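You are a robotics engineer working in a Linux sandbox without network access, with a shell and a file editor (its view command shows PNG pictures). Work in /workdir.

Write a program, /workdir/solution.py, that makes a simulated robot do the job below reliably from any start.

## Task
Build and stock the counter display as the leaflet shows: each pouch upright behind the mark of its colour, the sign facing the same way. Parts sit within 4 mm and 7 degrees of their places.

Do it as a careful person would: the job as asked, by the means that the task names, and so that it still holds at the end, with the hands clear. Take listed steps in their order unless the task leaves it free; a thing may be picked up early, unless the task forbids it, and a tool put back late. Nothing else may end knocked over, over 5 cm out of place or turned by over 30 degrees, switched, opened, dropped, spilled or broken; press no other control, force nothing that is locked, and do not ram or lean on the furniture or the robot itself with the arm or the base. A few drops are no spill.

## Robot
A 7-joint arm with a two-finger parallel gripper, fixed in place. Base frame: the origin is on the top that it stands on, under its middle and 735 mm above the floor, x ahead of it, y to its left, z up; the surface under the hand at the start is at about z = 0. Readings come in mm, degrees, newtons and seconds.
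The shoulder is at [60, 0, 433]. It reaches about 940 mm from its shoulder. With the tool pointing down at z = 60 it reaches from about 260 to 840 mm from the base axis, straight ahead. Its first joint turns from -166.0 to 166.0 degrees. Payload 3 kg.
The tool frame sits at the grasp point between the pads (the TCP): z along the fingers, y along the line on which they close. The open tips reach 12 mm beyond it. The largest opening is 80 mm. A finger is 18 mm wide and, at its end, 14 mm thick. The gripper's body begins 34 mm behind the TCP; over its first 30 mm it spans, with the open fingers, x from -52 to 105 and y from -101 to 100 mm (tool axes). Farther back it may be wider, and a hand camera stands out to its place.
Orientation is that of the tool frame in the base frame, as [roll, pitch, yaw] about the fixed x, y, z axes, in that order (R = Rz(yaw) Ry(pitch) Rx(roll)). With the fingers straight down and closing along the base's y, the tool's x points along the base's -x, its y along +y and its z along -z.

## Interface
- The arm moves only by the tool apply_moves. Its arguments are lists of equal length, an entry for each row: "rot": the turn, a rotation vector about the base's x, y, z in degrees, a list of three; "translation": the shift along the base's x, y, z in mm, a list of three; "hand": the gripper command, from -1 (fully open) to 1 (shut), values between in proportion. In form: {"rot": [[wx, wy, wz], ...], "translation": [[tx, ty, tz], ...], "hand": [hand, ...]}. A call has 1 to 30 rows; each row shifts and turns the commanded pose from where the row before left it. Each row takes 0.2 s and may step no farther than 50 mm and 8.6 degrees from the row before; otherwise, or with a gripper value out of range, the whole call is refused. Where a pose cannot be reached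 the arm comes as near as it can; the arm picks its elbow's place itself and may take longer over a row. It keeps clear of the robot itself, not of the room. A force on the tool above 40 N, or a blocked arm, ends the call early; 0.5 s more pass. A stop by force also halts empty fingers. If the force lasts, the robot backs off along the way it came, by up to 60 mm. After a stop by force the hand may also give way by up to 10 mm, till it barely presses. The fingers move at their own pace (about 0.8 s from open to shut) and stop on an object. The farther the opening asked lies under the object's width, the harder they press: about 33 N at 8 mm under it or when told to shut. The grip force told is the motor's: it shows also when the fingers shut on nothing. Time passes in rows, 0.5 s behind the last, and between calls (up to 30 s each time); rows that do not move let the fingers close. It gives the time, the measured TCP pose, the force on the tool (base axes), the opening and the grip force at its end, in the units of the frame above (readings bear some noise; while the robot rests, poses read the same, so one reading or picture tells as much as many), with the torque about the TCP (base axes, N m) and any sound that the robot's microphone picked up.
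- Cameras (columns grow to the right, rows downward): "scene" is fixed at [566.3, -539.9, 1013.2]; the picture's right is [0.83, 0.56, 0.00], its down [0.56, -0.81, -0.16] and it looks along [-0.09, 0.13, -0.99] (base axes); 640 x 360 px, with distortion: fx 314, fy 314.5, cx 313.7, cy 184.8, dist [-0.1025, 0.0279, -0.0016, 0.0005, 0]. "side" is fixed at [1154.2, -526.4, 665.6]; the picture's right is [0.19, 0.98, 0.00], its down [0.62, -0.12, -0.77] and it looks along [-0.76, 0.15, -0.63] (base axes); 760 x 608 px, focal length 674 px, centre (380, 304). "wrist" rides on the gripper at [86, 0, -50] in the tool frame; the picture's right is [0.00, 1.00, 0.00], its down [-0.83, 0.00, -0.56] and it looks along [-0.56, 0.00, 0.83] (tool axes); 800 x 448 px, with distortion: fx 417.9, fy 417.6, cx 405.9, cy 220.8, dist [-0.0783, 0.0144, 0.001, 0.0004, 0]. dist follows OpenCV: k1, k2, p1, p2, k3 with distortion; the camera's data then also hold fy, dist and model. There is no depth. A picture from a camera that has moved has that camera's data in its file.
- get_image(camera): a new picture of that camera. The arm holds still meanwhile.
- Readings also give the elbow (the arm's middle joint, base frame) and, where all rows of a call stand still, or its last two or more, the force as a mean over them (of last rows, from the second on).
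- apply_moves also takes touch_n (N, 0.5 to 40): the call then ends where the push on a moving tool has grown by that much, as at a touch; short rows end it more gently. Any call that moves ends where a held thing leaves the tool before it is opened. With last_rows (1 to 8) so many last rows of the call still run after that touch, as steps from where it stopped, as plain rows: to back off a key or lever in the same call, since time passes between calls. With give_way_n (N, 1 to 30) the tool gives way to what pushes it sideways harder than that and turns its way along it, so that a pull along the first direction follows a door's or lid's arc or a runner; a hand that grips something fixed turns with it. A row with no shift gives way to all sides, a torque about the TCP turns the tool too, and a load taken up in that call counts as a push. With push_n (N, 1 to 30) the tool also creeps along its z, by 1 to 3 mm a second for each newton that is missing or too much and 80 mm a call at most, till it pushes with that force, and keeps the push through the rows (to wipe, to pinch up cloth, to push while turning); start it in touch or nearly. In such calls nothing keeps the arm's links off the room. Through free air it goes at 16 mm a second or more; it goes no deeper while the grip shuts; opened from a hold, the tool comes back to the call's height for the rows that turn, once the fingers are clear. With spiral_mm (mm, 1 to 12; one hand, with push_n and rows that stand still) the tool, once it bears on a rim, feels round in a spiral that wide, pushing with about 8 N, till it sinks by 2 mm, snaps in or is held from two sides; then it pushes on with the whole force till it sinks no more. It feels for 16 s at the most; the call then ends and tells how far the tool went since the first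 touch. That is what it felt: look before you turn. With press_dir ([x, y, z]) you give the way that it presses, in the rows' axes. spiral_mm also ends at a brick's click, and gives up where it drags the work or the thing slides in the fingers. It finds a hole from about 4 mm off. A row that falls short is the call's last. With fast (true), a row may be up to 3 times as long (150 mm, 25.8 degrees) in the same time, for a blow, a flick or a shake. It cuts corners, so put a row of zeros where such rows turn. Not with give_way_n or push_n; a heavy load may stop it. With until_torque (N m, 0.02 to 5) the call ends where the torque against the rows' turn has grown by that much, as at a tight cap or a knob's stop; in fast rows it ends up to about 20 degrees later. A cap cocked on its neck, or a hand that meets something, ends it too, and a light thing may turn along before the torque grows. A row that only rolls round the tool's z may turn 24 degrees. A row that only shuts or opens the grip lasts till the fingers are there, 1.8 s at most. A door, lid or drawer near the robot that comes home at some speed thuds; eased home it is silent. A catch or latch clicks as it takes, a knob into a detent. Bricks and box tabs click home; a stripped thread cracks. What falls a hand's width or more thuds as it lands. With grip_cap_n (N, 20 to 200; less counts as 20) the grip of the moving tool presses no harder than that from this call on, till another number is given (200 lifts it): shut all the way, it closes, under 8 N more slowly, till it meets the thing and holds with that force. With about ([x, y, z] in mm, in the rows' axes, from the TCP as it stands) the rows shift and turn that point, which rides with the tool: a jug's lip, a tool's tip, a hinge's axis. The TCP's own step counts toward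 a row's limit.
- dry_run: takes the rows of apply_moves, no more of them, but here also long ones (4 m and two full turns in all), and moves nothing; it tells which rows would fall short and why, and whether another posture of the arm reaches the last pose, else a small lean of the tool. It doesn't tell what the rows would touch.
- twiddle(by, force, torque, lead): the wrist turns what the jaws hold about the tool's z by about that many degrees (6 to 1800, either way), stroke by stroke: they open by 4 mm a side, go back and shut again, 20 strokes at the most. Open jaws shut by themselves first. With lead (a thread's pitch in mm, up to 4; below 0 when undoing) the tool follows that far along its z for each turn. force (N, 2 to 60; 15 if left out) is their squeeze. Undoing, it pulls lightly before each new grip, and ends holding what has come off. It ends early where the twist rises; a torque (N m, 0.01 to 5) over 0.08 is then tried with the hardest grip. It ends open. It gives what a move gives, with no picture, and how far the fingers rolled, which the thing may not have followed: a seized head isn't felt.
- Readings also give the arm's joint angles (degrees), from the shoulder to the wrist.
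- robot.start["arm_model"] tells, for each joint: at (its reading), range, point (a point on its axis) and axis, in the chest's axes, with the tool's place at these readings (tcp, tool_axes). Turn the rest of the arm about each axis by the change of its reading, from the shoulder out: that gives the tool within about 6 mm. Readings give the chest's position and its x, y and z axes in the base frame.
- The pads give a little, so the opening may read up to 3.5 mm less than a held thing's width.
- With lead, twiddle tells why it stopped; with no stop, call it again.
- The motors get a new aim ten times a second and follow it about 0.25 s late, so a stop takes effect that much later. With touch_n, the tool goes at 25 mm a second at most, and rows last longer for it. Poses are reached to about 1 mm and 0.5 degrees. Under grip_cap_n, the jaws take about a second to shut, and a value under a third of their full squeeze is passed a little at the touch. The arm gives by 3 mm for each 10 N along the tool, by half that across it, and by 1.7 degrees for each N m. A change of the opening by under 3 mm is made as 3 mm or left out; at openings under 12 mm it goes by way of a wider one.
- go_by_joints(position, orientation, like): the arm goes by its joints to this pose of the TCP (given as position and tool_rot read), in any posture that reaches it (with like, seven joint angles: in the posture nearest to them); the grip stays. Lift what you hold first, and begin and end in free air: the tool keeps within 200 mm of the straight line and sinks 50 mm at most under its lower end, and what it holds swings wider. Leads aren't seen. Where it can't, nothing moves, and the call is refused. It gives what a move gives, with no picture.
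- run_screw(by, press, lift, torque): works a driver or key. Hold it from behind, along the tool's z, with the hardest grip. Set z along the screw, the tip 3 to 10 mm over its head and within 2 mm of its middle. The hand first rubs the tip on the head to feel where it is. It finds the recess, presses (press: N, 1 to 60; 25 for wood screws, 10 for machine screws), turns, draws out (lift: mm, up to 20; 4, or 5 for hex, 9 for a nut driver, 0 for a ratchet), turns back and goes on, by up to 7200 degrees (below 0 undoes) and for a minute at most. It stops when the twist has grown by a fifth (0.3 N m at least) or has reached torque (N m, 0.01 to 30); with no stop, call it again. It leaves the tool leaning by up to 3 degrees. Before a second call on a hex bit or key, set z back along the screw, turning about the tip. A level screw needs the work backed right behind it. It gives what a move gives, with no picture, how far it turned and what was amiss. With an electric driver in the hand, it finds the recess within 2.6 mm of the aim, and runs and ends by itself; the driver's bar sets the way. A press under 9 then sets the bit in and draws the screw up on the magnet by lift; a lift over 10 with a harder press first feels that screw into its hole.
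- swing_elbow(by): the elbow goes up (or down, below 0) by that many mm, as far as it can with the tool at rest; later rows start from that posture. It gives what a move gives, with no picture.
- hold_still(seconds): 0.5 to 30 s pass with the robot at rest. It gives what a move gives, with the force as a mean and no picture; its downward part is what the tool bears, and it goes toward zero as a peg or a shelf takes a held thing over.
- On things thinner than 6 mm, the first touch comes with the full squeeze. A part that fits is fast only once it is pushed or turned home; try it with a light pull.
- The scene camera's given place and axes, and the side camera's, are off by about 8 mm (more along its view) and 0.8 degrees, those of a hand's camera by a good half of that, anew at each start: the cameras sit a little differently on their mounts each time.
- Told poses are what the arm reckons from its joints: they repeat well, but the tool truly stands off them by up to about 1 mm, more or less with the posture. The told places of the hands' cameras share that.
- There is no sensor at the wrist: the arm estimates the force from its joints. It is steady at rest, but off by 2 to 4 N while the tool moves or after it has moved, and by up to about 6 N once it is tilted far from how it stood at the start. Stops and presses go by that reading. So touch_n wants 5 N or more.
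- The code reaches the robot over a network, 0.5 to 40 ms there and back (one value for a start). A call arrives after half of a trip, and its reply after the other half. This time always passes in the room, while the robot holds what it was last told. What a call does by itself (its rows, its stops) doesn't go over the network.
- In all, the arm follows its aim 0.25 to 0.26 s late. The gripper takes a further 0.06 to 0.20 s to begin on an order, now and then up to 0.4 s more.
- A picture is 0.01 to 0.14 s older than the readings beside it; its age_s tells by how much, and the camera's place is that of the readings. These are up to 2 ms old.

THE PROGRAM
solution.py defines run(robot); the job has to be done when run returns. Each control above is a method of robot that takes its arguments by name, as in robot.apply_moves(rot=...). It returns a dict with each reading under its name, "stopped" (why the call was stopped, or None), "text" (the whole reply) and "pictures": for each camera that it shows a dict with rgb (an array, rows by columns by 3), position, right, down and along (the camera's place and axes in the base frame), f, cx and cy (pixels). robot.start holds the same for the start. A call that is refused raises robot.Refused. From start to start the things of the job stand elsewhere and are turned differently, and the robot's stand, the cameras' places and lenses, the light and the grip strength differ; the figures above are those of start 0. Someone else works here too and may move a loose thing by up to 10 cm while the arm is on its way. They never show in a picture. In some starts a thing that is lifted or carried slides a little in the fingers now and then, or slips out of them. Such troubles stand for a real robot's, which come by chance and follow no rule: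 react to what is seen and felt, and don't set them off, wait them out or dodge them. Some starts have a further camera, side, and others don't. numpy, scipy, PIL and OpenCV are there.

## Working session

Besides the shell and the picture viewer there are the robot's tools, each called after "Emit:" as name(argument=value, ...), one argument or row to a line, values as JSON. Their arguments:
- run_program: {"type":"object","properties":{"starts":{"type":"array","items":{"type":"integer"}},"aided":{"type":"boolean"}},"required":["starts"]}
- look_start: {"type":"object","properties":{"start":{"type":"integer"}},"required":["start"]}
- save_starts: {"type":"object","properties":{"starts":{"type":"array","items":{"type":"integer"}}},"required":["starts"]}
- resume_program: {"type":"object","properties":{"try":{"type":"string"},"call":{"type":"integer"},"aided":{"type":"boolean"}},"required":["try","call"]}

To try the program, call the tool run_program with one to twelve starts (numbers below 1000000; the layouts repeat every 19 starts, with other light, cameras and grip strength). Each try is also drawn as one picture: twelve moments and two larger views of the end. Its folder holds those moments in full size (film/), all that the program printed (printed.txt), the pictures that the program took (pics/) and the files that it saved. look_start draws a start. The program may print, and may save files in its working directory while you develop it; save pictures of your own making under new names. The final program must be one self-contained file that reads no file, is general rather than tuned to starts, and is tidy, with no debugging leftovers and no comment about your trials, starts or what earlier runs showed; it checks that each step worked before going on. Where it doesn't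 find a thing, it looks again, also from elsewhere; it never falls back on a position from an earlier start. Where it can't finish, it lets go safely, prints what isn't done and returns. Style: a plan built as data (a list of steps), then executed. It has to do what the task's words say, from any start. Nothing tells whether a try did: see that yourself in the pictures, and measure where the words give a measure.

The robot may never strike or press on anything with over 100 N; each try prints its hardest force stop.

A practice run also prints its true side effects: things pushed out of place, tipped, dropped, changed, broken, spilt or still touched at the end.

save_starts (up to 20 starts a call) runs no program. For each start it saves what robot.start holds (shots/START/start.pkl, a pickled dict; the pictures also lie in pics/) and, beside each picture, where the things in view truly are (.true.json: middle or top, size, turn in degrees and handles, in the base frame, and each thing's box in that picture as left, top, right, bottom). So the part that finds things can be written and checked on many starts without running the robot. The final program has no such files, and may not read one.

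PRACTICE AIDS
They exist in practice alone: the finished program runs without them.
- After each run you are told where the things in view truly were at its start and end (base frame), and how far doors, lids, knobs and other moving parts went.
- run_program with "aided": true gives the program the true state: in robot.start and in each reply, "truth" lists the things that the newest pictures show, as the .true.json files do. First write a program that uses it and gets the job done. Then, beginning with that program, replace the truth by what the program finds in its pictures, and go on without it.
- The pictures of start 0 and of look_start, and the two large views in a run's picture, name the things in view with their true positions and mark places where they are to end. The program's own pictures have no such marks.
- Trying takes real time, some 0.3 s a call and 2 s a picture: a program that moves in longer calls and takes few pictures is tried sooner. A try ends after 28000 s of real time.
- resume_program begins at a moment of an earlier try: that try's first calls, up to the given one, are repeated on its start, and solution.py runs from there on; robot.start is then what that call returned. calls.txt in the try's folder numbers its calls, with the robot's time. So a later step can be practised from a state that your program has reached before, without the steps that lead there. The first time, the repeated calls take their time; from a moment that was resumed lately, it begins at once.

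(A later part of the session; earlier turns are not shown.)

```bash
cd /workdir; cat src/55_astray.py; cat src/40_planner.py
```

```text
# ---------------------------------------------------------------- finding parts that have fallen

@lru_cache(maxsize=None)
def facets(kind):
    """Points all over what is coloured of a part, the normals there, and the likeness from which each counts.

    A pouch's label weighs most; its contents are pale.
    """
    corners = np.vstack([kind.shape.points, box((-21, 21), (-6, 6), (5,))]) if kind is POUCH else kind.shape.hull
    hull = ConvexHull(corners)
    triangles = corners[hull.simplices]
    areas = np.linalg.norm(np.cross(triangles[:, 1] - triangles[:, 0], triangles[:, 2] - triangles[:, 0]), axis=1)
    chosen = np.searchsorted(np.cumsum(areas) / areas.sum(), (np.arange(160) + 0.5) / 160)
    points = (np.random.default_rng(0).dirichlet(np.ones(3), len(chosen))[:, :, None] * triangles[chosen]).sum(1)
    normals = hull.equations[chosen, :3]
    if kind is not POUCH:
        return points, normals, 0.35
    label = (points[:, 2] > 61) & (np.abs(normals[:, 1]) > 0.7)
    return points, normals * np.where(label, 2.5, 0.7)[:, None], np.where(label, 0.5, 0.14)


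def distinct(kind, poses, count):
    """The first poses that put a part elsewhere than those before them."""
    marks = apply(poses, kind.shape.middle + box(*zip(-kind.shape.half, kind.shape.half)))
    chosen, left = [], np.ones(len(poses), bool)
    while left.any() and len(chosen) < count:
        chosen.append(left.argmax())
        left &= np.linalg.norm(marks[:, :, None] - marks[chosen[-1]], axis=3).min(2).mean(1) > 9
    return poses[chosen]


def patches(view, colour, width):
    """The likeness to a colour, with lettering filled in and without what is more than so many pixels across."""
    likeness = np.maximum(view.likeness(colour), 0.25 * view.likeness(colour, 0.75))
    likeness = cv2.morphologyEx(likeness, cv2.MORPH_CLOSE, np.ones((5, 5)))
    coarse = cv2.morphologyEx(cv2.resize(likeness, None, fx=0.25, fy=0.25), cv2.MORPH_CLOSE, np.ones((3, 3)))
    disc = cv2.getStructuringElement(cv2.MORPH_ELLIPSE, (round(width / 4),) * 2)
    broad = cv2.dilate(cv2.morphologyEx(coarse, cv2.MORPH_OPEN, disc, borderValue=0), np.ones((5, 5)))
    return cv2.GaussianBlur(likeness * (cv2.resize(broad, view.size) < 0.4), (0, 0), 1.5)


class Evidence:
    """Where the views show a part's colour that no known thing accounts for."""

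    def __init__(self, views, kind, colour, centre, known):
        self.kind, self.centre, self.known = kind, centre, known
        self.random, self.layers = np.random.default_rng(0), []
        for view in views:
            alike = np.isfinite(view.depths([part for thing in known for part in thing.showing(colour)]))
            caps = np.where(cv2.dilate(alike.astype(np.uint8), np.ones((7, 7))), 0.2, 1.0)
            width = 3 * np.median(kind.shape.half) * view.focal[0] / (math.dist(view.eye[:3, 3], centre) - 40)
            self.layers.append((view, patches(view, colour, width), caps, view.depths(known)))

    def at(self, points, level):
        """For each view, from 1 where a point is twice as like that colour as level to -1 where it is not at all."""
        for view, likeness, caps, depths in self.layers:
            pixels = view.project(points)
            cells = tuple(np.moveaxis(np.clip(np.rint(pixels), 0, view.size - 1).astype(int), -1, 0)[::-1])
            shown = view.contains(pixels) & ((points - view.eye[:3, 3]) @ view.eye[:3, 2] < depths[cells] + 5)
            yield view, np.where(shown, np.minimum(likeness[cells] / level - 1, caps[cells]), -0.1)

    def sunk(self, poses):
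        return -apply(poses, self.kind.shape.hull)[..., 2].min(1).clip(max=0)

    def score(self, poses):
        """How much of that colour the part covers in each pose, less what else it covers."""
        points, normals, levels = facets(self.kind)
        points, total = apply(poses, points), 0
        for view, gains in self.at(points, levels):
            sights = view.eye[:3, 3] - points.mean(1)
            sights = np.einsum('nij,ni->nj', poses[:, :3, :3], sights / np.linalg.norm(sights, axis=1, keepdims=True))
            total = total + (gains * (sights @ normals.T).clip(0)).mean(1)
        return 4 * total / len(self.layers) - 0.03 * self.sunk(poses)

    def scatter(self, seeds, count=9000):
        """Poses near those in which a part may rest, each with some point of it on a seed; the best first."""
        random = self.random
        poses = nudge(random.normal(size=(count, 6)) * (0, 0, 0, 15, 15, 0)) @ nudges(5, random.uniform(0, 360, count))
        poses = poses @ random.choice(STANCES, count)
        anchors = np.einsum('nij,nj->ni', poses[:, :3, :3], random.choice(facets(self.kind)[0], count))
        poses[:, :3, 3] = random.choice(seeds, count) - anchors
        poses[:, 2, 3] += self.sunk(poses)
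        return poses[np.argsort(-self.score(poses))]

    def improve(self, poses, sizes):
        """Lets each pose climb by random steps of these sizes; the best first."""
        middle, rows = shift(*self.kind.shape.middle), np.arange(len(poses))
        for size in sizes:
            shape = (len(poses), 1500 // len(poses), 6)
            steps = size * self.random.normal(size=shape) * self.random.uniform(0, 1.2, shape)
            steps[:, 0] = 0
            trials = poses[:, None] @ middle @ nudge(steps.reshape(-1, 6)).reshape(*shape[:2], 4, 4) @ inv(middle)
            poses = trials[rows, self.score(trials.reshape(-1, 4, 4)).reshape(shape[:2]).argmax(1)]
        return poses[np.argsort(-self.score(poses))]

    def possible(self, place):
        return not any(Thing(self.kind, place).pierces(other) for other in self.known)

    def search(self, radius, barred=()):
        """The likeliest poses near the centre but off some places, the best first."""
        grid = box(*[np.arange(x - radius, x + radius + 1, 8) for x in self.centre[:2]], np.arange(4, 200, 8))
        seeds = grid[np.mean([gains for _, gains in self.at(grid, np.min(facets(self.kind)[2]))], 0) > 0.25]
        for place in barred:
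            seeds = seeds[np.linalg.norm(seeds - place, axis=1) > 70]
        if len(seeds) < 5:
            return np.zeros((0, 4, 4))
        poses = self.improve(distinct(self.kind, self.scatter(seeds), 50), (10, 8, 6))
        poses = self.improve(distinct(self.kind, poses, 14), (5, 4, 3))
        return poses[self.score(poses) > 0.02]


def find_astray(views, kind, colour, centre, radius, known):
    """The fit of a part at any height and tilt, from its colour and its edges, or None."""
    evidence = Evidence(views, kind, colour, centre, known)
    poses = evidence.search(radius)
    if not len(poses):
        return None
    lengthwise = shift(*kind.shape.middle) @ spin(y=90 * (kind.shape.half.argmax() == 2))
    poses = np.array([place @ lengthwise @ spin(z=end) @ spin(x=roll) @ inv(lengthwise)
                      for place in distinct(kind, poses, 3) for end in (0, 180) for roll in range(0, 360, 90)])
    poses = evidence.improve(poses, (7, 5, 4, 3, 2, 1.5))
    scores, fits = evidence.score(poses), []
    if scores[0] < 0.1:
        return None
    starts = poses[scores > 0.6 * scores[0]][:10]
    for doubt in (4, 8, 12, 6):
        for place in starts:
            fit = fit_edges(views, kind.shape, place, (doubt,) * 3 + (2 + doubt / 2,) * 3, known)
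            fit = fit_edges(views, kind.shape, fit.pose, ADRIFT, known)
            if not (fit.ample() and evidence.possible(fit.pose)):
                fit.support = 0.0
            fits.append((fit.support + 0.2 * evidence.score(fit.pose[None])[0] / scores[0], fit))
        leaders = [fit for _, fit in sorted(fits, key=lambda fit: -fit[0])[:3]]
        if leaders[0].support > 0.8:
            break
        starts = [*poses[:3], *[fit.pose for fit in leaders], *[laid(kind, fit.pose) for fit in leaders]]
    return leaders[0] if leaders[0].support > kind.sure + 0.04 else None


# ---------------------------------------------------------------- grasps and paths

PALM = palm_shape()
STAND = Shape([box((-235, 165), (-145, 235), (62, 112)), box((-80, 158), (-90, 90), (100, 520))], spacing=10)


def cloud_of(things):
    """Points all over the things and the robot's own stand."""
    return np.vstack([STAND.skin] + [apply(thing.pose, thing.shape.skin) for thing in things])


def clearance(shape, place, cloud, enough):
    """The least distance of a shape from the cloud and the counter, up to enough."""
    low, high = shape.corners.min(0) - enough, shape.corners.max(0) + enough
    corners = apply(place, box(*zip(low, high)))
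    cloud = cloud[((cloud > corners.min(0)) & (cloud < corners.max(0))).all(1)]
    local = apply(inv(place), cloud)
    local = local[((local > low) & (local < high)).all(1)]
    return min(enough, apply(place, shape.corners)[:, 2].min(), shape.distance(local).min(initial=enough))


def cramp(room):
    """The cost of having little clearance."""
    return max(0, 4.5 - room) / 2 + 4 * max(0, 2 - room)


class Hand:
    """The room taken by the hand, with its fingers at some opening, and by the thing that it holds."""

    def __init__(self, opening, load=None, grip=None):
        self.solids = [(PALM, np.eye(4)), (finger_shape(round(opening)), np.eye(4))]
        if load is not None:
            self.solids.append((load.shape, inv(grip)))

    def room(self, tool, cloud, enough=12.0):
        return min(clearance(shape, tool @ place, cloud, enough) for shape, place in self.solids)

    def corners(self, tool):
        return np.concatenate([apply(tool @ place, shape.corners) for shape, place in self.solids], -2)

    def lowest(self, tool):
        return self.corners(tool)[..., 2].min(-1)

    def keeps_to(self, tool, target):
        """Whether the hand stays over its work: low down only close to it."""
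        corners = self.corners(tool)
        aside = np.linalg.norm(corners[:, :2] - target[:2], axis=1)
        return (aside < np.where(corners[:, 2] > CRUISE - 15, 330, 150 + 0.3 * corners[:, 2])).all()


@dataclass
class Grasp:
    grip: np.ndarray            # the tool in the part's frame, once it is held
    width: float                # the opening then
    ajar: float                 # the opening with which the fingers go round the part
    depth: float                # how far the fingertips go past it
    way: np.ndarray             # the direction from which the hand comes, in the part's frame
    lean: tuple = (0, 0, 0)     # the turn by which the pads lean against the part, in the tool's axes
    cost: float = 0.0
    spare: float = 0.0          # by how much the fingers may stop short
    seat: np.ndarray = None     # the part in the base's frame as it is let go; None if it is to be set down first

    def pick(self, place, back=0.0):
        return place @ shift(*back * self.way) @ self.grip @ shift(z=5) @ spin(*self.lean) @ shift(z=-5)

    def sway(self, place):
        """The shift that tips the part over its foot till it lies along leaning pads."""
        return shift(*(place - self.pick(place) @ inv(self.grip))[:2, 3])


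@lru_cache(maxsize=None)
def grasps_of(kind):
    """The ways to hold a part by its upper edge, with the pads well on it and the palm clear of it; the best first.

    A part that comes close to the lens blocks the view and can't be measured.
    """
    pad = np.array([(x, 0, z) for x in np.linspace(-8, 8, 5) for z in np.linspace(-7, 11.5, 12)])
    skin, grasps = kind.shape.skin, []
    for (rank, hold), flip, pitch in product(enumerate(kind.holds), (0, 180), PITCHES):
        column = apply(shift(*hold) @ spin(z=kind.heading), box((-5, 5), (0,), np.arange(30, 170, 0.5)))
        top = column[kind.shape.distance(column) < 0.01, 2].max()
        turn = hand_turn(kind.heading + flip, pitch)
        tip = apply(turn, box((-9, 9), (0,), (12,)))[:, 2].min()
        for lift in np.arange(0, kind.depth - 3.5, 3.5):
            grip = shift(*hold, top - kind.depth + lift - tip) @ turn
            covered = (kind.shape.distance(apply(grip, pad)) < 0.01).mean()
            if covered > 0.2 and PALM.distance(apply(inv(grip), skin)).min() > 4:
                cost = (pitch / 17) ** 2 + 0.08 * rank + 4 * (1 - covered) + 0.06 * lift + 8 * (covered < 0.33)
                cost += 0.1 * abs(hold[0]) * (kind is POUCH)
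                cost += max(0, 42 - np.linalg.norm(skin - apply(grip, LENS[:3, 3]), axis=1).min()) / 8
                hinge = kind.axes[:3, 0] @ grip[:3, :3]
                grasps += [Grasp(grip, kind.thickness, kind.ajar, kind.depth, np.array([0, 0, 1.0]), lean * hinge,
                                 cost + abs(lean) * (0.6 if kind is POUCH else 1.2)) for lean in LEANS]
    return sorted(grasps, key=lambda grasp: grasp.cost)


def laid(kind, place):
    """A part turned about its middle till its steepest axis is plumb."""
    axis = place[:3, np.abs(place[2, :3]).argmax()]
    turn = np.degrees(np.cross(axis, (0, 0, np.sign(axis[2]))))
    middle = shift(*apply(place, kind.shape.middle))
    return middle @ spin(*turn) @ inv(middle) @ place


def grounded(kind, place):
    return shift(z=-apply(place, kind.shape.hull)[:, 2].min()) @ place


def rests(kind, grips):
    """For each stance, the part's pose over the origin and, for each grip, the cost of setting it down so."""
    for cost, x, y in kind.stances:
        corners = apply(spin(x, y), kind.shape.hull)
        rest = shift(*-apply(spin(x, y), kind.shape.middle)[:2], -corners[:, 2].min()) @ spin(x, y)
        rest = shift(z=12 * (cost == FLAT)) @ rest
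        tools = rest @ grips
        pitch, low = 180 - tilt_of(tools), apply(tools, PALM.hull)[..., 2].min(1)
        yield rest, np.where((pitch < 95) & (low > 7) & (Hand(60).lowest(tools) > 4),
                             cost + (pitch / 55) ** 2 + np.maximum(0, 25 - low) / 8, np.inf)


def pinches_of(thing):
    """The ways to take a fallen part with the fingertips so that it can be set down better; the best first."""
    kind = thing.kind
    span, angle, flip, lean, aside, deep = box(range(len(kind.spans)), range(0, 360, 8), (0, 180),
                                               (0, 10, -10, 20, -20), (0, 5, -5), (0.5, 1.5, 3, 5, 8, 12)).T
    *centre, axis, width = np.array(kind.spans)[span.astype(int)].T
    frames = nudge(np.c_[np.transpose(centre), np.array([(0, 0, 90), (0, 0, 0), (90, 0, 0)])[axis.astype(int)]])
    skew = width * np.abs(np.sin(np.radians(lean)))
    grips = frames @ nudges(4, angle) @ nudges(5, flip) @ nudges(3, lean)
    grips = grips @ nudges(0, aside) @ nudges(2, deep + skew / 2 - 12)
    pitch = 180 - tilt_of(thing.pose @ grips)
    chosen = np.flatnonzero((pitch < 50) & (deep + skew < 20) & ((width > 10) | (deep > 7) & (lean == 0)))
    chosen = chosen[Hand(0).lowest(thing.pose @ grips[chosen]) > 0.7]
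    costs = (pitch / 28) ** 2 + (lean / 9) ** 2 + 0.08 * np.abs(aside) + 3 / (0.5 + deep)
    costs += (np.linalg.norm(np.transpose(centre) - kind.shape.middle, axis=1) / 90) ** 2
    costs = costs[chosen] + np.min([cost + IDLE * (rest[2, :3] @ thing.pose[2, :3] > 0.9 > rest[2, 2])
                                    for rest, cost in rests(kind, grips[chosen])], 0)
    for cost, i in sorted(zip(costs, chosen)):
        fingers, near = finger_shape(round(width[i] + 7)), apply(inv(grips[i]), kind.shape.skin)
        if np.isfinite(cost) and PALM.distance(near).min() > 4 and fingers.distance(near).min() > 0:
            yield Grasp(grips[i], width[i], min(80, width[i] + 16), 16 + deep[i], -grips[i][:3, 2],
                        cost=cost, spare=deep[i] + 1)


class Planner:
    def __init__(self, kinematics):
        self.kinematics = kinematics

    def strains(self, tools, withdrawn, cloud):
        """The arm's strain in going to and fro between poses; inf where the wrist comes too close to something."""
        joints, strain = self.kinematics.solve(tools)
        fit = np.flatnonzero(np.isfinite(strain))
        if len(fit):
            wrists = self.kinematics.forward(joints[fit])[1][:, 5]
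            room = np.minimum(cKDTree(cloud).query(wrists)[0], wrists[:, 2])
            farther = self.kinematics.solve(np.asarray(withdrawn)[fit], joints[fit])[1]
            strain[fit] = np.where(room > 90, np.maximum(strain[fit], farther), np.inf)
        return strain

    @staticmethod
    def seatings(grasp, step, base, cloud, least):
        """The ways to set a part that is held so into its seat with the hand clear of the display."""
        hand = Hand(step.kind.ajar - 3.5)
        for turn in (0, 180) if step.kind.reversible else (0,):
            seat = shift(*step.seat) @ spin(z=turn)
            room = hand.room(base @ shift(z=step.drops[-1]) @ seat @ grasp.grip, cloud)
            if room > least:
                drop = next(drop for drop in step.drops if drop == step.drops[-1]
                            or hand.room(base @ shift(z=drop) @ seat @ grasp.grip, cloud) > 2)
                swing = 0.1 + 0.03 * abs(apply(grasp.grip, (0, 0, 7))[0])
                yield replace(grasp, seat=shift(z=drop) @ seat, cost=grasp.cost + swing * drop + cramp(room))

    def seatable(self, grasps, step, base, cloud, least=1.5):
        """Those of the grasps with which the arm can seat the part, with that in their costs."""
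        grasps = [seating for grasp in grasps for seating in self.seatings(grasp, step, base, cloud, least)]
        seated = np.array([base @ grasp.seat @ grasp.grip for grasp in grasps])
        strains = self.strains(seated, shift(z=step.entry + 25) @ seated, cloud) if grasps else ()
        return [replace(grasp, cost=grasp.cost + strain) for grasp, strain in zip(grasps, strains) if strain < np.inf]

    def cheapest(self, grasps, place, cloud, failed, finish=list):
        """The best grasp that the arm reaches with the hand clear, unlike those that failed, or None."""
        grasps, best = iter(grasps), None
        for _ in range(40):
            batch = list(islice(grasps, 150))
            if not batch or best and batch[0].cost > best.cost - 1:
                break
            picks = [grasp.pick(place) for grasp in batch]
            costs = self.strains(picks, [grasp.pick(place, grasp.depth + 18) for grasp in batch], cloud)
            costs += [grasp.cost + sum(6 * (np.linalg.norm(gap(grip, grasp.grip)) < 16) for grip in failed)
                      for grasp in batch]
            for i in np.argsort(costs):
                if costs[i] >= (best.cost - 0.5 if best else np.inf):
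                    break
                grasp, hand = batch[i], Hand(batch[i].ajar)
                tools = picks[i], grasp.pick(place, grasp.depth + 18), grasp.sway(place) @ picks[i]
                room = min(hand.room(tool, cloud) for tool in tools[:2 + any(grasp.lean)])
                grasp = replace(grasp, cost=costs[i] + cramp(room + 3 * (grasp.spare > 0)))
                options = finish([grasp]) if room > 0.5 else []
                best = min(options + [best] * bool(best), key=lambda option: option.cost, default=None)
        return best

    def choose(self, thing, step, base, others, failed=()):
        """The best grasp that serves to take a part and to seat it or, failing that, to stand it up; or None."""
        cloud, grasps = cloud_of(others), grasps_of(thing.kind)
        if thing.astray:
            grasps = (replace(grasp, ajar=grasp.ajar + 7) for grasp in grasps
                      if tilt_of(grasp.pick(thing.pose)) > 85 and Hand(20).lowest(grasp.pick(thing.pose)) > 1)
        best = self.cheapest(grasps, thing.pose, cloud, failed, lambda batch: self.seatable(batch, step, base, cloud))
        return best or self.cheapest(pinches_of(thing), thing.pose, cloud, failed) if thing.astray else best

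    def parkings(self, part, grip, opening, base, ground, cloud):
        """Poses on bare counter where the held part can be let go, with their costs, the cheapest first.

        There should be room for it to topple, too.  ground holds points on the counter and how far each is from
        anything but bare counter.
        """
        points, free = ground
        cloud = np.vstack([cloud] + [points[free == 0] + (0, 0, z) for z in (6, 26)])
        spots = np.flatnonzero((free > 35) & ((points - points[0] + 1) % 30 < 2).all(1))
        crowding = np.maximum(0, 150 - cKDTree(cloud[cloud[:, 2] > 30]).query(points[spots] + (0, 0, 40))[0]) / 40
        crowding += np.maximum(0, 90 - free[spots]) / 20
        crowding += np.maximum(0, np.linalg.norm(points[spots], axis=1) - 640) / 40
        crowding += np.linalg.norm(points[spots] - base[:3, 3], axis=1) / 250
        spots, crowding = spots[np.argsort(crowding)[:150]], np.sort(crowding)[:150]
        stances = [(rest, cost[0]) for rest, cost in rests(part.kind, grip[None]) if np.isfinite(cost[0])]
        options = [(shift(*points[spot]) @ spin(z=yaw) @ rest, cost + extra) for rest, cost in stances
                   for spot, extra in zip(spots, crowding) for yaw in range(0, 360, 30)]
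        if not options:
            return
        places, costs = map(np.array, zip(*options))
        costs += self.strains(places @ grip, places @ grip @ shift(z=-50), cloud)
        hand, cells = Hand(opening), cKDTree(points)
        fall = places[:, :3, part.shape.half.argmin()] * apply(places, part.shape.hull)[..., 2].max(1, keepdims=True)
        for share in (-0.9, -0.6, -0.3, 0.3, 0.6, 0.9):
            costs += free[cells.query((places[:, :3, 3] + share * fall) * (1, 1, 0))[1]] == 0
        for cost, i in sorted(zip(costs, range(len(costs)))):
            foot = apply(places[i], part.shape.skin) * (1, 1, 0)
            if np.isfinite(cost) and free[cells.query(foot)[1]].min() > 20 and all(
                    hand.room(places[i] @ grip @ shift(z=-back), cloud) > 6 for back in (0, 50)):
                yield places[i], cost

    def park(self, part, grip, opening, step, base, others, ground):
        """The pose in which to set the held part down so that it is easily taken anew, or None."""
        tried, best = [], (np.inf, None)
        for place, cost in self.parkings(part, grip, opening, base, ground, cloud_of(others)):
            if len(tried) > (7 if best[1] is not None else 24) or cost > best[0] - 3:
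                break
            if all(np.linalg.norm(np.multiply(gap(place, other), (1, 3))) > 120 for other in tried):
                tried.append(place)
                sequel = self.choose(replace(part, pose=place, astray=True), step, base, others)
                cost += 100 if sequel is None else sequel.cost + FLAT * (sequel.seat is None)
                best = min(best, (cost, place), key=lambda option: option[0])
        return best[1]

    def strokes(self, thing, way, cloud):
        """Two tool poses between which the shut fingers can press on a part and move it some way, or None."""
        skin, hand, options = apply(thing.pose, thing.shape.skin), Hand(0), []
        for share in (0.3, 0, 0.6):
            spot = thing.middle + share * unit(way) * ((skin - thing.middle) @ unit(way)).max()
            under = skin[np.linalg.norm((skin - spot)[:, :2], axis=1) < 9]
            options += [(abs(pitch) / 15 + 2 * abs(share - 0.3),
                         shift(*spot[:2], under[:, 2].max()) @ hand_turn(heading, pitch) @ shift(z=-12))
                        for heading in range(0, 360, 20) for pitch in (0, 15, -15, 30, -30) if len(under) > 6]
        starts = np.array([start for _, start in options])
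        costs = self.strains(starts, shift(*way) @ starts, cloud) + [cost for cost, _ in options]
        for i in np.argsort(costs)[:np.isfinite(costs).sum()]:
            path = [shift(*share * way) @ starts[i] for share in (0, 0.33, 0.67, 1)] + [shift(z=40) @ starts[i]]
            if all(hand.room(tool, cloud) > 2 for tool in path):
                return starts[i], shift(*way) @ starts[i]
        return None

    @staticmethod
    def slides(thing, others, ground):
        """The shifts over the counter that run a part against nothing, a tray's rim included."""
        points, free = ground
        cells, counter = cKDTree(points), ConvexHull(points[free > 0, :2]).equations
        skin = apply(thing.pose, thing.shape.skin)
        foot = skin[skin[:, 2] < 8] * (1, 1, 0)

        def hindrance(way):
            moved = replace(thing, pose=shift(*way) @ thing.pose)
            return np.array([max(moved.depths_in(other).max() for other in others),
                             (free[cells.query(foot + way)[1]] == 0).sum(),
                             (counter @ (*moved.middle[:2], 1)).max()])

        limits = np.maximum(hindrance(np.zeros(3)) + (1.5, 0.04 * len(foot), 0), (-2, 0, -35))
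        along = thing.pose[:3, thing.shape.half.argmax()]
        for angle in np.arange(0, 360, 15) + math.degrees(math.atan2(along[1], along[0])):
            for length in range(10, 241, 10):
                way = apply(spin(z=angle), (length, 0, 0))
                if (hindrance(way) > limits).any():
                    break
                if length % 30 == 0:
                    yield way

    def drag(self, thing, step, base, others, ground):
        """A stroke that draws a part to where it can be taken or, failing that, to more room; or None."""
        cloud = cloud_of(others)
        tall = cKDTree(cloud[cloud[:, 2] > 30])
        flat = grounded(thing.kind, laid(thing.kind, thing.pose))
        holds = apply(flat, np.array(thing.kind.spans)[:, :3]) + (0, 0, 50)

        def worth(way):
            return tall.query(holds + way)[0].clip(max=130).mean() - 0.08 * np.linalg.norm(way)

        tried, fallback = [], None
        for way in sorted(self.slides(thing, others, ground), key=worth, reverse=True):
            if len(tried) < 12 and all(math.dist(way, other) > 45 for other in tried):
                tried.append(way)
                stroke = self.strokes(thing, way, cloud)
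                if stroke and self.choose(replace(thing, pose=shift(*way) @ flat), step, base, others):
                    return stroke
                fallback = fallback or stroke
        return fallback

    def climb(self, tool, joints, hand, cloud, height):
        """Poses and postures from a pose upward till all that the hand bears is over a height.

        Close to the robot and at the end of its reach, the way slants and the hand leans.
        """
        path = [(tool, joints)]
        changes = list(product((1, 0.4), (0, 25, -25, 45), (0, 7, -7, 14)))
        efforts = [4 * (1 - share) + abs(out) / 40 + abs(lean) / 9 for share, out, lean in changes]
        while hand.lowest(tool) < height - 1 and len(path) < 16:
            rise = min(45, height - hand.lowest(tool) + 3)
            outward = spin(z=self.kinematics.bearing(tool[:3, 3]))
            options = [shift(*tool[:3, 3]) @ outward @ shift(x=out, z=share * rise) @ spin(y=lean) @ outward.T
                       @ pose(tool[:3, :3], 0) for share, out, lean in changes]
            postures, strain = self.kinematics.solve(options, [joints] * len(options))
            least = min(8, hand.room(tool, cloud) - 0.5)
            best = next(i for i in np.argsort(np.minimum(strain, 1e3) + efforts) if i == 0 or min(
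                hand.room(between(tool, options[i], share), cloud) for share in (0.5, 1)) > max(2, least))
            tool, joints = options[best], postures[best]
            path.append((tool, joints))
        return path

    def arch(self, start, goal, hand, cloud, least):
        """The way up from one pose and posture and down to another, so high that a swing between them is clear."""
        for height in np.arange(least, CRUISE + 100, 32):
            up, down = (self.climb(*end, hand, cloud, height) for end in (start, goal))
            tools = self.kinematics.forward(np.linspace(up[-1][1], down[-1][1], 16))[0]
            if all(hand.room(tool, cloud, 25) >= 25 for tool in tools):
                break
        return up, down[::-1]

    def straight(self, start, goal, joints, hand, cloud):
        """Whether a short straight move keeps the arm at ease and the hand clear."""
        length, angle = gap(start, goal)
        if length > 260 or angle > 50:
            return False
        path = [between(start, goal, share) for share in np.linspace(0, 1, 3 + int(length / 20 + angle / 8))]
        strain = self.kinematics.solve(path, [joints] * len(path))[1]
        rooms = [hand.room(tool, cloud, 20) for tool in path]
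        return np.isfinite(strain[1:]).all() and min(rooms) > min(rooms[0], rooms[-1]) - 1

    def vantages(self, target, distance, headings, camera, hand, cloud, count, over):
        """Tool poses over a height that show a point from far apart; the first headings are preferred.

        camera is the pose, in the tool's frame, whose z runs through where the point is to be in the picture.
        """
        tools, costs = [], []
        for (rank, heading), pitch, stretch in product(enumerate(headings), (-8, -20, 4, 16, -32, 28), (1, 1.2, 1.45)):
            turn = hand_turn(heading, pitch)
            tools.append(shift(*target - apply(turn @ camera, (0, 0, distance * stretch))) @ turn)
            costs.append(0.1 * rank + ((pitch + 8) / 20) ** 2 + 6 * (stretch - 1))
        tools = np.array(tools)
        costs = costs + self.kinematics.solve(tools)[1]
        sights = (tools @ camera)[:, :3, 2]
        chosen = []
        while len(chosen) < count and np.isfinite(costs.min()):
            best = costs.argmin()
            costs[best] = np.inf
            tool = tools[best]
            if hand.lowest(tool) > over and hand.keeps_to(tool, target) and hand.room(tool, cloud, 30) >= 30:
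                chosen.append(tool)
                costs += 6 * np.exp(-(np.linalg.norm(sights - sights[best], axis=1) / 0.45) ** 2)
        return chosen
```

```bash
cd /workdir; sed -n 296,428p src/60_job.py; cat src/30_arm.py | sed -n 60,195p
```

```text
                   else find_astray(views, kind, colours[0], centre, 280, self.things))
            if fit:
                standing = tilt_of(fit.pose) < 4 and abs(fit.pose[2, 3] - kind.floor) < 2.5
                self.admit(Thing(kind, fit.pose, colours, astray=not standing), views)

    def find_leaflet(self):
        former = [thing for thing in self.things if thing.kind is LEAFLET]
        rest = [thing for thing in self.things if thing not in former]
        leaflet = leaflet_in(self.views, self.base.middle, rest)
        self.things = rest + ([leaflet] if leaflet else former)

    def forget(self, parts):
        self.former += parts
        self.things = [thing for thing in self.things if thing not in parts]

    def survey(self):
        """Finds all anew; with a part in the hand, only the display."""
        self.rise()
        if self.held:
            return self.find_display()
        self.views, self.refuted = [], defaultdict(list)
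        self.find_display()
        self.forget(self.loose())
        self.recall_parts()
        self.find_parts()
        self.find_leaflet()
        self.former = self.former if self.missing() else []

    def ground(self):
        """Points on the counter, and how far each is from anything that was not seen to be bare counter."""
        grid = plane_grid(self.base.middle, 520, 10)
        values, seen = coloured(self.views, 'counter', grid, self.things)
        bare = ((values > 0.2).sum(0) > 0.6 * seen.sum(0)) & (seen.sum(0) > 1)
        fixed = cloud_of([thing for thing in self.things if thing.kind not in PARTS])
        for edge in counter_edges(View(self.arm.robot.start['pictures']['scene']), self.base.middle, fixed):
            bare &= apply(inv(edge), grid)[..., 0] < -8
        for void in self.voids:
            bare &= np.linalg.norm((grid - void)[..., :2], axis=2) > 90
        for part in self.loose():
            skin = apply(part.pose, part.shape.skin)
            if skin[:, 2].min() < 3 and part.astray:
                bare |= cKDTree(skin[:, :2]).query(grid[..., :2])[0] < 10
        labels = cv2.connectedComponents(cv2.medianBlur(bare.astype(np.uint8), 3), connectivity=4)[1]
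        counter = np.isin(labels, labels[np.linalg.norm(grid - self.base.middle, axis=2) < 150]) & (labels > 0)
        return grid.reshape(-1, 3), 10 * cv2.distanceTransform(counter.astype(np.uint8), cv2.DIST_L2, 3).ravel()


# ---------------------------------------------------------------- the job

class Job(Scout):
    def __init__(self, robot):
        super().__init__(robot)
        self.tried = defaultdict(list)  # for each step, the grips with which it has been begun
        self.put_off = set()            # the steps for which no part could be taken
        self.misses = 0                 # how often in a row a part was not got
        self.troubled = None            # the part that was in the hand at the last setback
        self.reviewed = False           # whether the whole display has been checked since it last changed

    def select(self, parts, step):
        """One of the parts and the grasp for it, or None.  The back row gets the pouches that are harder to take."""
        options = [(part, self.planner.choose(part, step, self.base.pose, self.others(part), self.tried[step]))
                   for part in parts]
        sense = -1 if step.kind is POUCH and not self.tried[step] else 1
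        return min((option for option in options if option[1]), key=lambda option: sense * option[1].cost, default=None)

    def fetch(self, step):
        """Takes a part for a step, a stray first.

        A stray that gives no hold waits till its neighbours have gone, if it is out of the way; else it is drawn clear.
        A standing part that gives no hold is treated as a stray from then on.
        """
        parts = [self.placed(step)] if self.placed(step) else [part for part in self.loose() if self.suits(part, step)]
        strays, standing = ([part for part in parts if part.astray == astray] for astray in (True, False))
        choice = self.select(strays, step)
        if not choice and all(math.dist(part.middle, self.base.middle) > 170 for part in strays):
            choice = self.select(standing, step)
            if not choice and step not in self.put_off:
                return self.put_off.add(step)
        for part in strays if not choice or self.misses > 1 else ():
            stroke = self.planner.drag(part, step, self.base.pose, self.others(part), self.ground())
            if stroke:
                return self.draw_clear(part, *stroke)
        choice = choice or self.select(standing, step)
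        if choice:
            return self.take(*choice, step)
        for part in standing:
            part.astray = not part.step
        raise Trouble(f'no {step.kind.name} can be taken' if parts else f'no {step.kind.name} is to be found')

    def draw_clear(self, part, start, end):
        arm, self.misses = self.arm, 0
        arm.grip(0)
        self.travel(shift(z=40) @ start)
        if arm.glide(shift(z=-8) @ start, pace=3, touch_n=TOUCH) and (arm.tool - start)[2, 3] < 8:
            arm.glide(shift(z=-1.5) @ arm.aim)
            arm.glide(shift(*(end - start)[:3, 3]) @ arm.aim, pace=5, touch_n=2 * TOUCH)
            part.pose = shift(*(arm.tool - start)[:2, 3]) @ part.pose
        self.move(shift(z=40) @ arm.aim, pace=10)
        self.survey()

    def locate(self, part, views, doubt):
        fit = self.fit(part, views, doubt)
        if doubt is ADRIFT:
            far = self.fit(replace(part, pose=self.fit(part, views, 4 * np.array(doubt)).pose), views, doubt)
            fit = far if far.support > fit.support + 0.05 else fit
        if not (fit.good(part.kind.sure - 0.12, 10) if doubt is ACROSS else part.kind.proved(fit, 0.08)):
            part.gone = True
            raise Trouble(f'the {part.kind.name} is not where it was')
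        part.pose = fit.pose

    def take(self, part, grasp, step):
        arm = self.arm
        if abs(arm.asked_opening - grasp.ajar) > 1:
            arm.grip(grasp.ajar)
        if not part.step:
            headings = ALL_ROUND if part.astray else heading_of(grasp.pick(part.pose)) + ASKANCE
            views, planned = self.look_at(part.middle, 150 + part.shape.radius, headings, 2 + part.astray), part.pose
            self.locate(part, views, ADRIFT if part.astray else STILL)
            if np.linalg.norm(gap(planned, part.pose)) > 8:
                return
        self.tried[step].append(grasp.grip)
        self.misses += 1
        self.travel(grasp.pick(part.pose, grasp.depth + 18))
        if grasp.seat is not None:
            self.locate(part, [self.look()], ACROSS)
        goal = grasp.pick(part.pose)
        self.move(grasp.pick(part.pose, grasp.depth + 4))
        if grasp.seat is None:
            arm.trim(grasp.pick(part.pose, grasp.depth + 4))
        shallow = 0 < grasp.spare < 3   # the fingertips then rest on the ground, to get all the hold there is
        stopped = arm.glide(goal @ shift(z=2 * shallow), pace=4, touch_n=TOUCH)
        short = difference(arm.tool, goal)[2] if stopped or shallow else 0.0
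        if short > grasp.spare + 1:
        for count in range(28):
            tools, points, axes = self.forward(joints)
            turn = Rotation.from_matrix(poses[:, :3, :3] @ tools[:, :3, :3].transpose(0, 2, 1)).as_rotvec()
            error = np.hstack([poses[:, :3, 3] - tools[:, :3, 3], 300 * turn])
            jacobian = np.radians(np.concatenate([np.cross(axes, tools[:, None, :3, 3] - points), 300 * axes], 2))
            over = joints - np.clip(joints, self.low + margin, self.high - margin)
            ease = 0.01 if count < 23 else 0.0
            damping = 0.02 + ease * (60 * (over != 0) + upright)
            normal = jacobian @ jacobian.transpose(0, 2, 1) + damping[:, :, None] * np.eye(7)
            pull = (jacobian @ error[:, :, None])[:, :, 0] - ease * (60 * over + upright * joints)
            step = np.linalg.solve(normal, pull[:, :, None])[:, :, 0]
            joints += step * np.minimum(1, 20 / (np.abs(step).max(1, keepdims=True) + 1e-9))
        slack = np.minimum(joints - self.low, self.high - joints)
        out = np.radians(self.bearing(poses[:, :3, 3]))
        elbow = points[:, 3] - self.shoulder
        aside = np.abs(elbow[:, 1] * np.cos(out) - elbow[:, 0] * np.sin(out))
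        behind = np.maximum(0, -elbow[:, 0] * np.cos(out) - elbow[:, 1] * np.sin(out))
        strain = (aside / 80) ** 2 + (behind / 70) ** 2 + (np.maximum(0, 55 - joints[:, 3]) / 10) ** 2
        strain += (np.maximum(0, np.abs(joints[:, 4]) - 55) / 30) ** 2
        strain += 6 * (np.maximum(0, 1 - slack / (2 * margin)) ** 2).sum(1)
        reached = (np.linalg.norm(error, axis=1) < 0.5) & (slack.min(1) > 1.5) & (joints[:, 3] > 32)
        natural = (aside < 160) & (behind < 130) & (np.abs(joints[:, 4]) < 115)
        return joints, np.where(reached & natural, strain, np.inf)


def between(start, end, share):
    turn = Rotation.from_matrix(end[:3, :3] @ start[:3, :3].T).as_rotvec() * share
    return pose(Rotation.from_rotvec(turn).as_matrix() @ start[:3, :3], start[:3, 3] + share * (end - start)[:3, 3])


def gap(start, end):
    """The distance and the angle between two poses."""
    step = difference(start, end)
    return np.linalg.norm(step[:3]), np.linalg.norm(step[3:])


class Arm:
    """The robot's controls, with the commanded pose (aim) and the measured one (tool) kept up to date."""

    def __init__(self, robot):
        self.robot = robot
        self.kinematics = Kinematics(robot.start)
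        self.note(robot.start)
        self.aim = self.tool
        self.asked_opening = min(self.opening, 80.0)
        self.told_mount = inv(self.tool) @ View(robot.start['pictures']['wrist']).told
        self.mount = np.eye(4)
        self.casts = {camera: np.median(View(picture).tint, (0, 1)) - ROOM_TINT
                      for camera, picture in robot.start['pictures'].items()}

    def note(self, reading):
        self.reading = reading
        self.tool = pose(Rotation.from_euler('xyz', reading['tool_rot'], degrees=True).as_matrix(), reading['position'])
        self.joints = np.array(reading['joint angles'], float)
        self.opening = reading['opening']
        stopped = reading['stopped'] or ('a pose is out of reach' if 'out of reach' in reading['text'] else None)
        if stopped:
            self.aim = self.tool
        return stopped

    def arrival(self):
        """None if the tool has come to its aim."""
        length, angle = gap(self.aim, self.tool)
        return None if length < 6 and angle < 4 else 'the arm fell short'

    def glide(self, *goals, pace=30.0, **options):
        """Straight moves through the goals at pace mm a row.  Returns why they were stopped, or None."""
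        rows = []
        for goal in goals:
            length, angle = gap(self.aim, goal)
            count = max(1, math.ceil(length / pace), math.ceil(angle / min(8.0, pace / 2)))
            turn = Rotation.from_matrix(goal[:3, :3] @ self.aim[:3, :3].T).as_rotvec(degrees=True)
            rows += [((turn / count).tolist(), ((goal - self.aim)[:3, 3] / count).tolist())] * count
            self.aim = goal
        for first in range(0, len(rows), 30):
            turns, shifts = map(list, zip(*rows[first:first + 30]))
            hand = [1 - self.asked_opening / 40] * len(turns)
            stopped = self.note(self.robot.apply_moves(rot=turns, translation=shifts, hand=hand, **options))
            if stopped:
                return stopped
        return self.arrival()

    def swing(self, goal, joints, splits=2):
        """A move by joints to a chosen posture, in parts if need be.  Returns why it was stopped, or None."""
        angles = Rotation.from_matrix(goal[:3, :3]).as_euler('xyz', degrees=True)
        try:
            reading = self.robot.go_by_joints(position=goal[:3, 3].tolist(), orientation=angles.tolist(),
                                              like=joints.tolist())
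        except self.robot.Refused as refusal:
            halfway = (self.joints + joints) / 2
            via = self.kinematics.forward(halfway[None])[0][0]
            via[2, 3] = max(via[2, 3], min(self.aim[2, 3], goal[2, 3]))
            if not splits:
                return str(refusal)
            return self.swing(via, halfway, splits - 1) or self.swing(goal, joints, splits - 1)
        self.aim = goal
        return self.note(reading) or self.arrival()

    def trim(self, goal, lead=(0, 0, 0), keen=(0, 0, 0)):
        """Brings a point in the tool's frame to its place at the goal, most exactly in the direction keen.

        The joints move in small jerks, so that may take some tries; they stick too much for a finer turn.
        It gives up where something holds the tool back.
        """
        for _ in range(12):
            miss = apply(goal, lead) - apply(self.tool, lead)
            if gap(self.tool, goal)[1] > 0.6:
                stopped = self.glide(goal @ inv(self.tool) @ self.aim)
            elif np.linalg.norm(miss * (1, 1, 0.6)) > 0.7 or abs(miss @ keen) > 0.2:
                stopped = self.glide(shift(*0.6 * miss) @ self.aim)
            else:
                return
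            if stopped or gap(self.aim, self.tool)[0] > 3.5:
                return

    def grip(self, opening):
        self.asked_opening = float(opening)
        return self.glide(self.aim)

    def rest(self, seconds=0.5):
        self.note(self.robot.hold_still(seconds=seconds))

    def picture(self, camera):
        return View(self.robot.get_image(camera=camera)['pictures'][camera], self.casts[camera])

    def look(self):
        """A picture from the hand camera, taken at rest.  Its place is reckoned from the tool's, so the two agree."""
        self.rest()
        view = self.picture('wrist')
        view.told = pose(view.told[:3, :3], apply(self.tool, self.told_mount[:3, 3]))
        view.eye = view.told @ self.mount
        view.tool, view.opening = self.tool, self.opening
        return view

    def overview(self):
        return self.picture('scene')
```

```bash
cd /workdir; grep -n "Setback\|swing\|refus\|Refus" runs/053_start13/log.txt | head -40; cat dev/lg.sh; cat dev/hooks.py | head -80
```

```text
79:Setback: injected right side
135:Setback: a swing was stopped: it found no way there; nothing moved
143:Setback: the base is not to be found
150:Setback: the base is not to be found
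158:Setback: the base is not to be found
166:Setback: the base is not to be found
173:Setback: the base is not to be found
180:Setback: the base is not to be found
187:Setback: the base is not to be found
194:Setback: the base is not to be found
201:Setback: the base is not to be found
208:Setback: the base is not to be found
215:Setback: the base is not to be found
222:Setback: the base is not to be found
229:Setback: the base is not to be found
236:Setback: the base is not to be found
243:Setback: the base is not to be found
250:Setback: the base is not to be found
257:Setback: the base is not to be found
264:Setback: the base is not to be found
271:Setback: the base is not to be found
275:Setback: the side has left the hand
#!/bin/bash
# lg.sh RUN_startN from to width
F="fit fit \[.base|spot_display|lead |leaflet|fit judge|spot_standing|select|measure_grip.* v\[[0-9]+,"
grep -n -v -E "$F" /workdir/runs/$1/log.txt | awk -F: -v a=$2 -v b=$3 '$1>=a && $1<=b' | cut -c1-${4:-200}


# ================================================================ development hooks
import pickle, time, sys, traceback
np.set_printoptions(precision=2, suppress=True, linewidth=170)
SHOTS, TRUTH, CTX = [], {}, {}
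import builtins
_LOG = []


def print(*a, **k):
    _LOG.append(' '.join(str(x) for x in a))
    if sys._getframe(1).f_code.co_name in SPEAK:
        builtins.print(*a)


_KINDS = {'display base': BASE, 'display side': SIDE, 'blue step block': STEP, 'pink rail': RAIL, 'yellow sign board': SIGN, 'chilli pouch': POUCH, 'lime pouch': POUCH, 'cheese pouch': POUCH}
_COL = {'chilli pouch': ('red',) * 3, 'lime pouch': ('green',) * 3, 'cheese pouch': ('yellow',) * 3}


class Spy:
    def __init__(self, robot):
        self._r, self.start, self.Refused, self.n = robot, robot.start, robot.Refused, 0

    def __getattr__(self, name):
        def call(**k):
            self.n += 1
            if self.n > MAXCALLS or time.process_time() > MAXCPU:
                raise KeyboardInterrupt('cut off for time')
            r = getattr(self._r, name)(**k)
            if name == 'get_image':
                CTX['pic'] = r['pictures'][k['camera']]
                CTX['truth'] = r.get('truth')
            elif name != 'hold_still' and (r.get('stopped') or 'ound' in r['text'] or 'short' in r['text'] or VERBOSE):
                print(f"  [{self.n}] {name} t={r['time']} p={r['position']} F={r['wrist_force']} o={r['opening']} j={np.round(r['joint angles']).astype(int).tolist()} stop={str(r['stopped'])[:60]}",
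                      [l for l in r['text'].split('\n') if 'ound' in l or 'short' in l])
            return r
        return call


def _events(job, view, truth):
    known = TRUTH.setdefault('known', [])
    held = None
    if job.held is not None and view.tool is not None:
        want = apply(view.tool @ inv(job.grip), job.held.shape.middle)
        cands = [t for t in truth if _KINDS.get(t['name']) is job.held.kind]
        held = min(cands, key=lambda t: np.linalg.norm(want - t['centre']), default=None)
        if held is None:
            print('    EVENT held thing not in view', view.number)
        else:
            off = (view.tool @ inv(job.grip))[:3, :3].T @ (held['centre'] - want)
            line = f"held {held['name']} v{view.number} off {off} tilt {held['tilt']} o={view.opening}"
            (event if np.linalg.norm(off) > 4 else print)('    ' + line)
    for t in truth:
        if t is held or 'yaw' not in t or 'tilt' not in t:
            continue
        same = [k for k in known if k['name'] == t['name']]
        if not any(np.linalg.norm(np.subtract(k['centre'], t['centre'])) < 2.5 and abs(wrap(k['yaw'] - t['yaw'])) < 2.5 and abs(k['tilt'] - t['tilt']) < 3 for k in same):
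            placed = [x for x in job.things if x.step and _KINDS.get(t['name']) is x.kind and np.linalg.norm(x.middle - t['centre']) < 3.5 and t['tilt'] < 4]
            if TRUTH.get('begun') and not placed:
                near = min(same, key=lambda k: np.linalg.norm(np.subtract(k['centre'], t['centre'])), default=None)
                if near:
                    event(f"    moved v{view.number} call {job.arm.robot.n} {t['name']} {t['centre']} yaw {t['yaw']} tilt {t['tilt']} from {near['centre']} yaw {near['yaw']}")
            known.append(t)
    TRUTH['begun'] = True


def event(*a):
    TRUTH['events'] = TRUTH.get('events', 0) + 1
    _LOG.append('EVENT ' + ' '.join(map(str, a)))
    if TRUTH['events'] <= SAY_EVENTS:
        builtins.print(*a)


def _keep(view, cam):
    job = CTX['job']
    pic = dict(CTX['pic']); pic['rgb'] = cv2.imencode('.jpg', np.ascontiguousarray(pic['rgb'][..., ::-1]), [cv2.IMWRITE_JPEG_QUALITY, 97, cv2.IMWRITE_JPEG_SAMPLING_FACTOR, cv2.IMWRITE_JPEG_SAMPLING_FACTOR_444])[1]
    stack = [f.name for f in traceback.extract_stack() if f.name not in ('look', '_look', '_keep', 'wrapped', '_overview', '<listcomp>')][-3:]
    SHOTS.append(dict(pic=pic, told=view.told, cam=cam, call=job.arm.robot.n, tool=view.tool, opening=view.opening, mount=job.arm.mount, stack=stack, truth=CTX['truth'],
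                      things=[(t.kind.name, t.pose, t.colours, t.step and t.step.name) for t in job.things],
```

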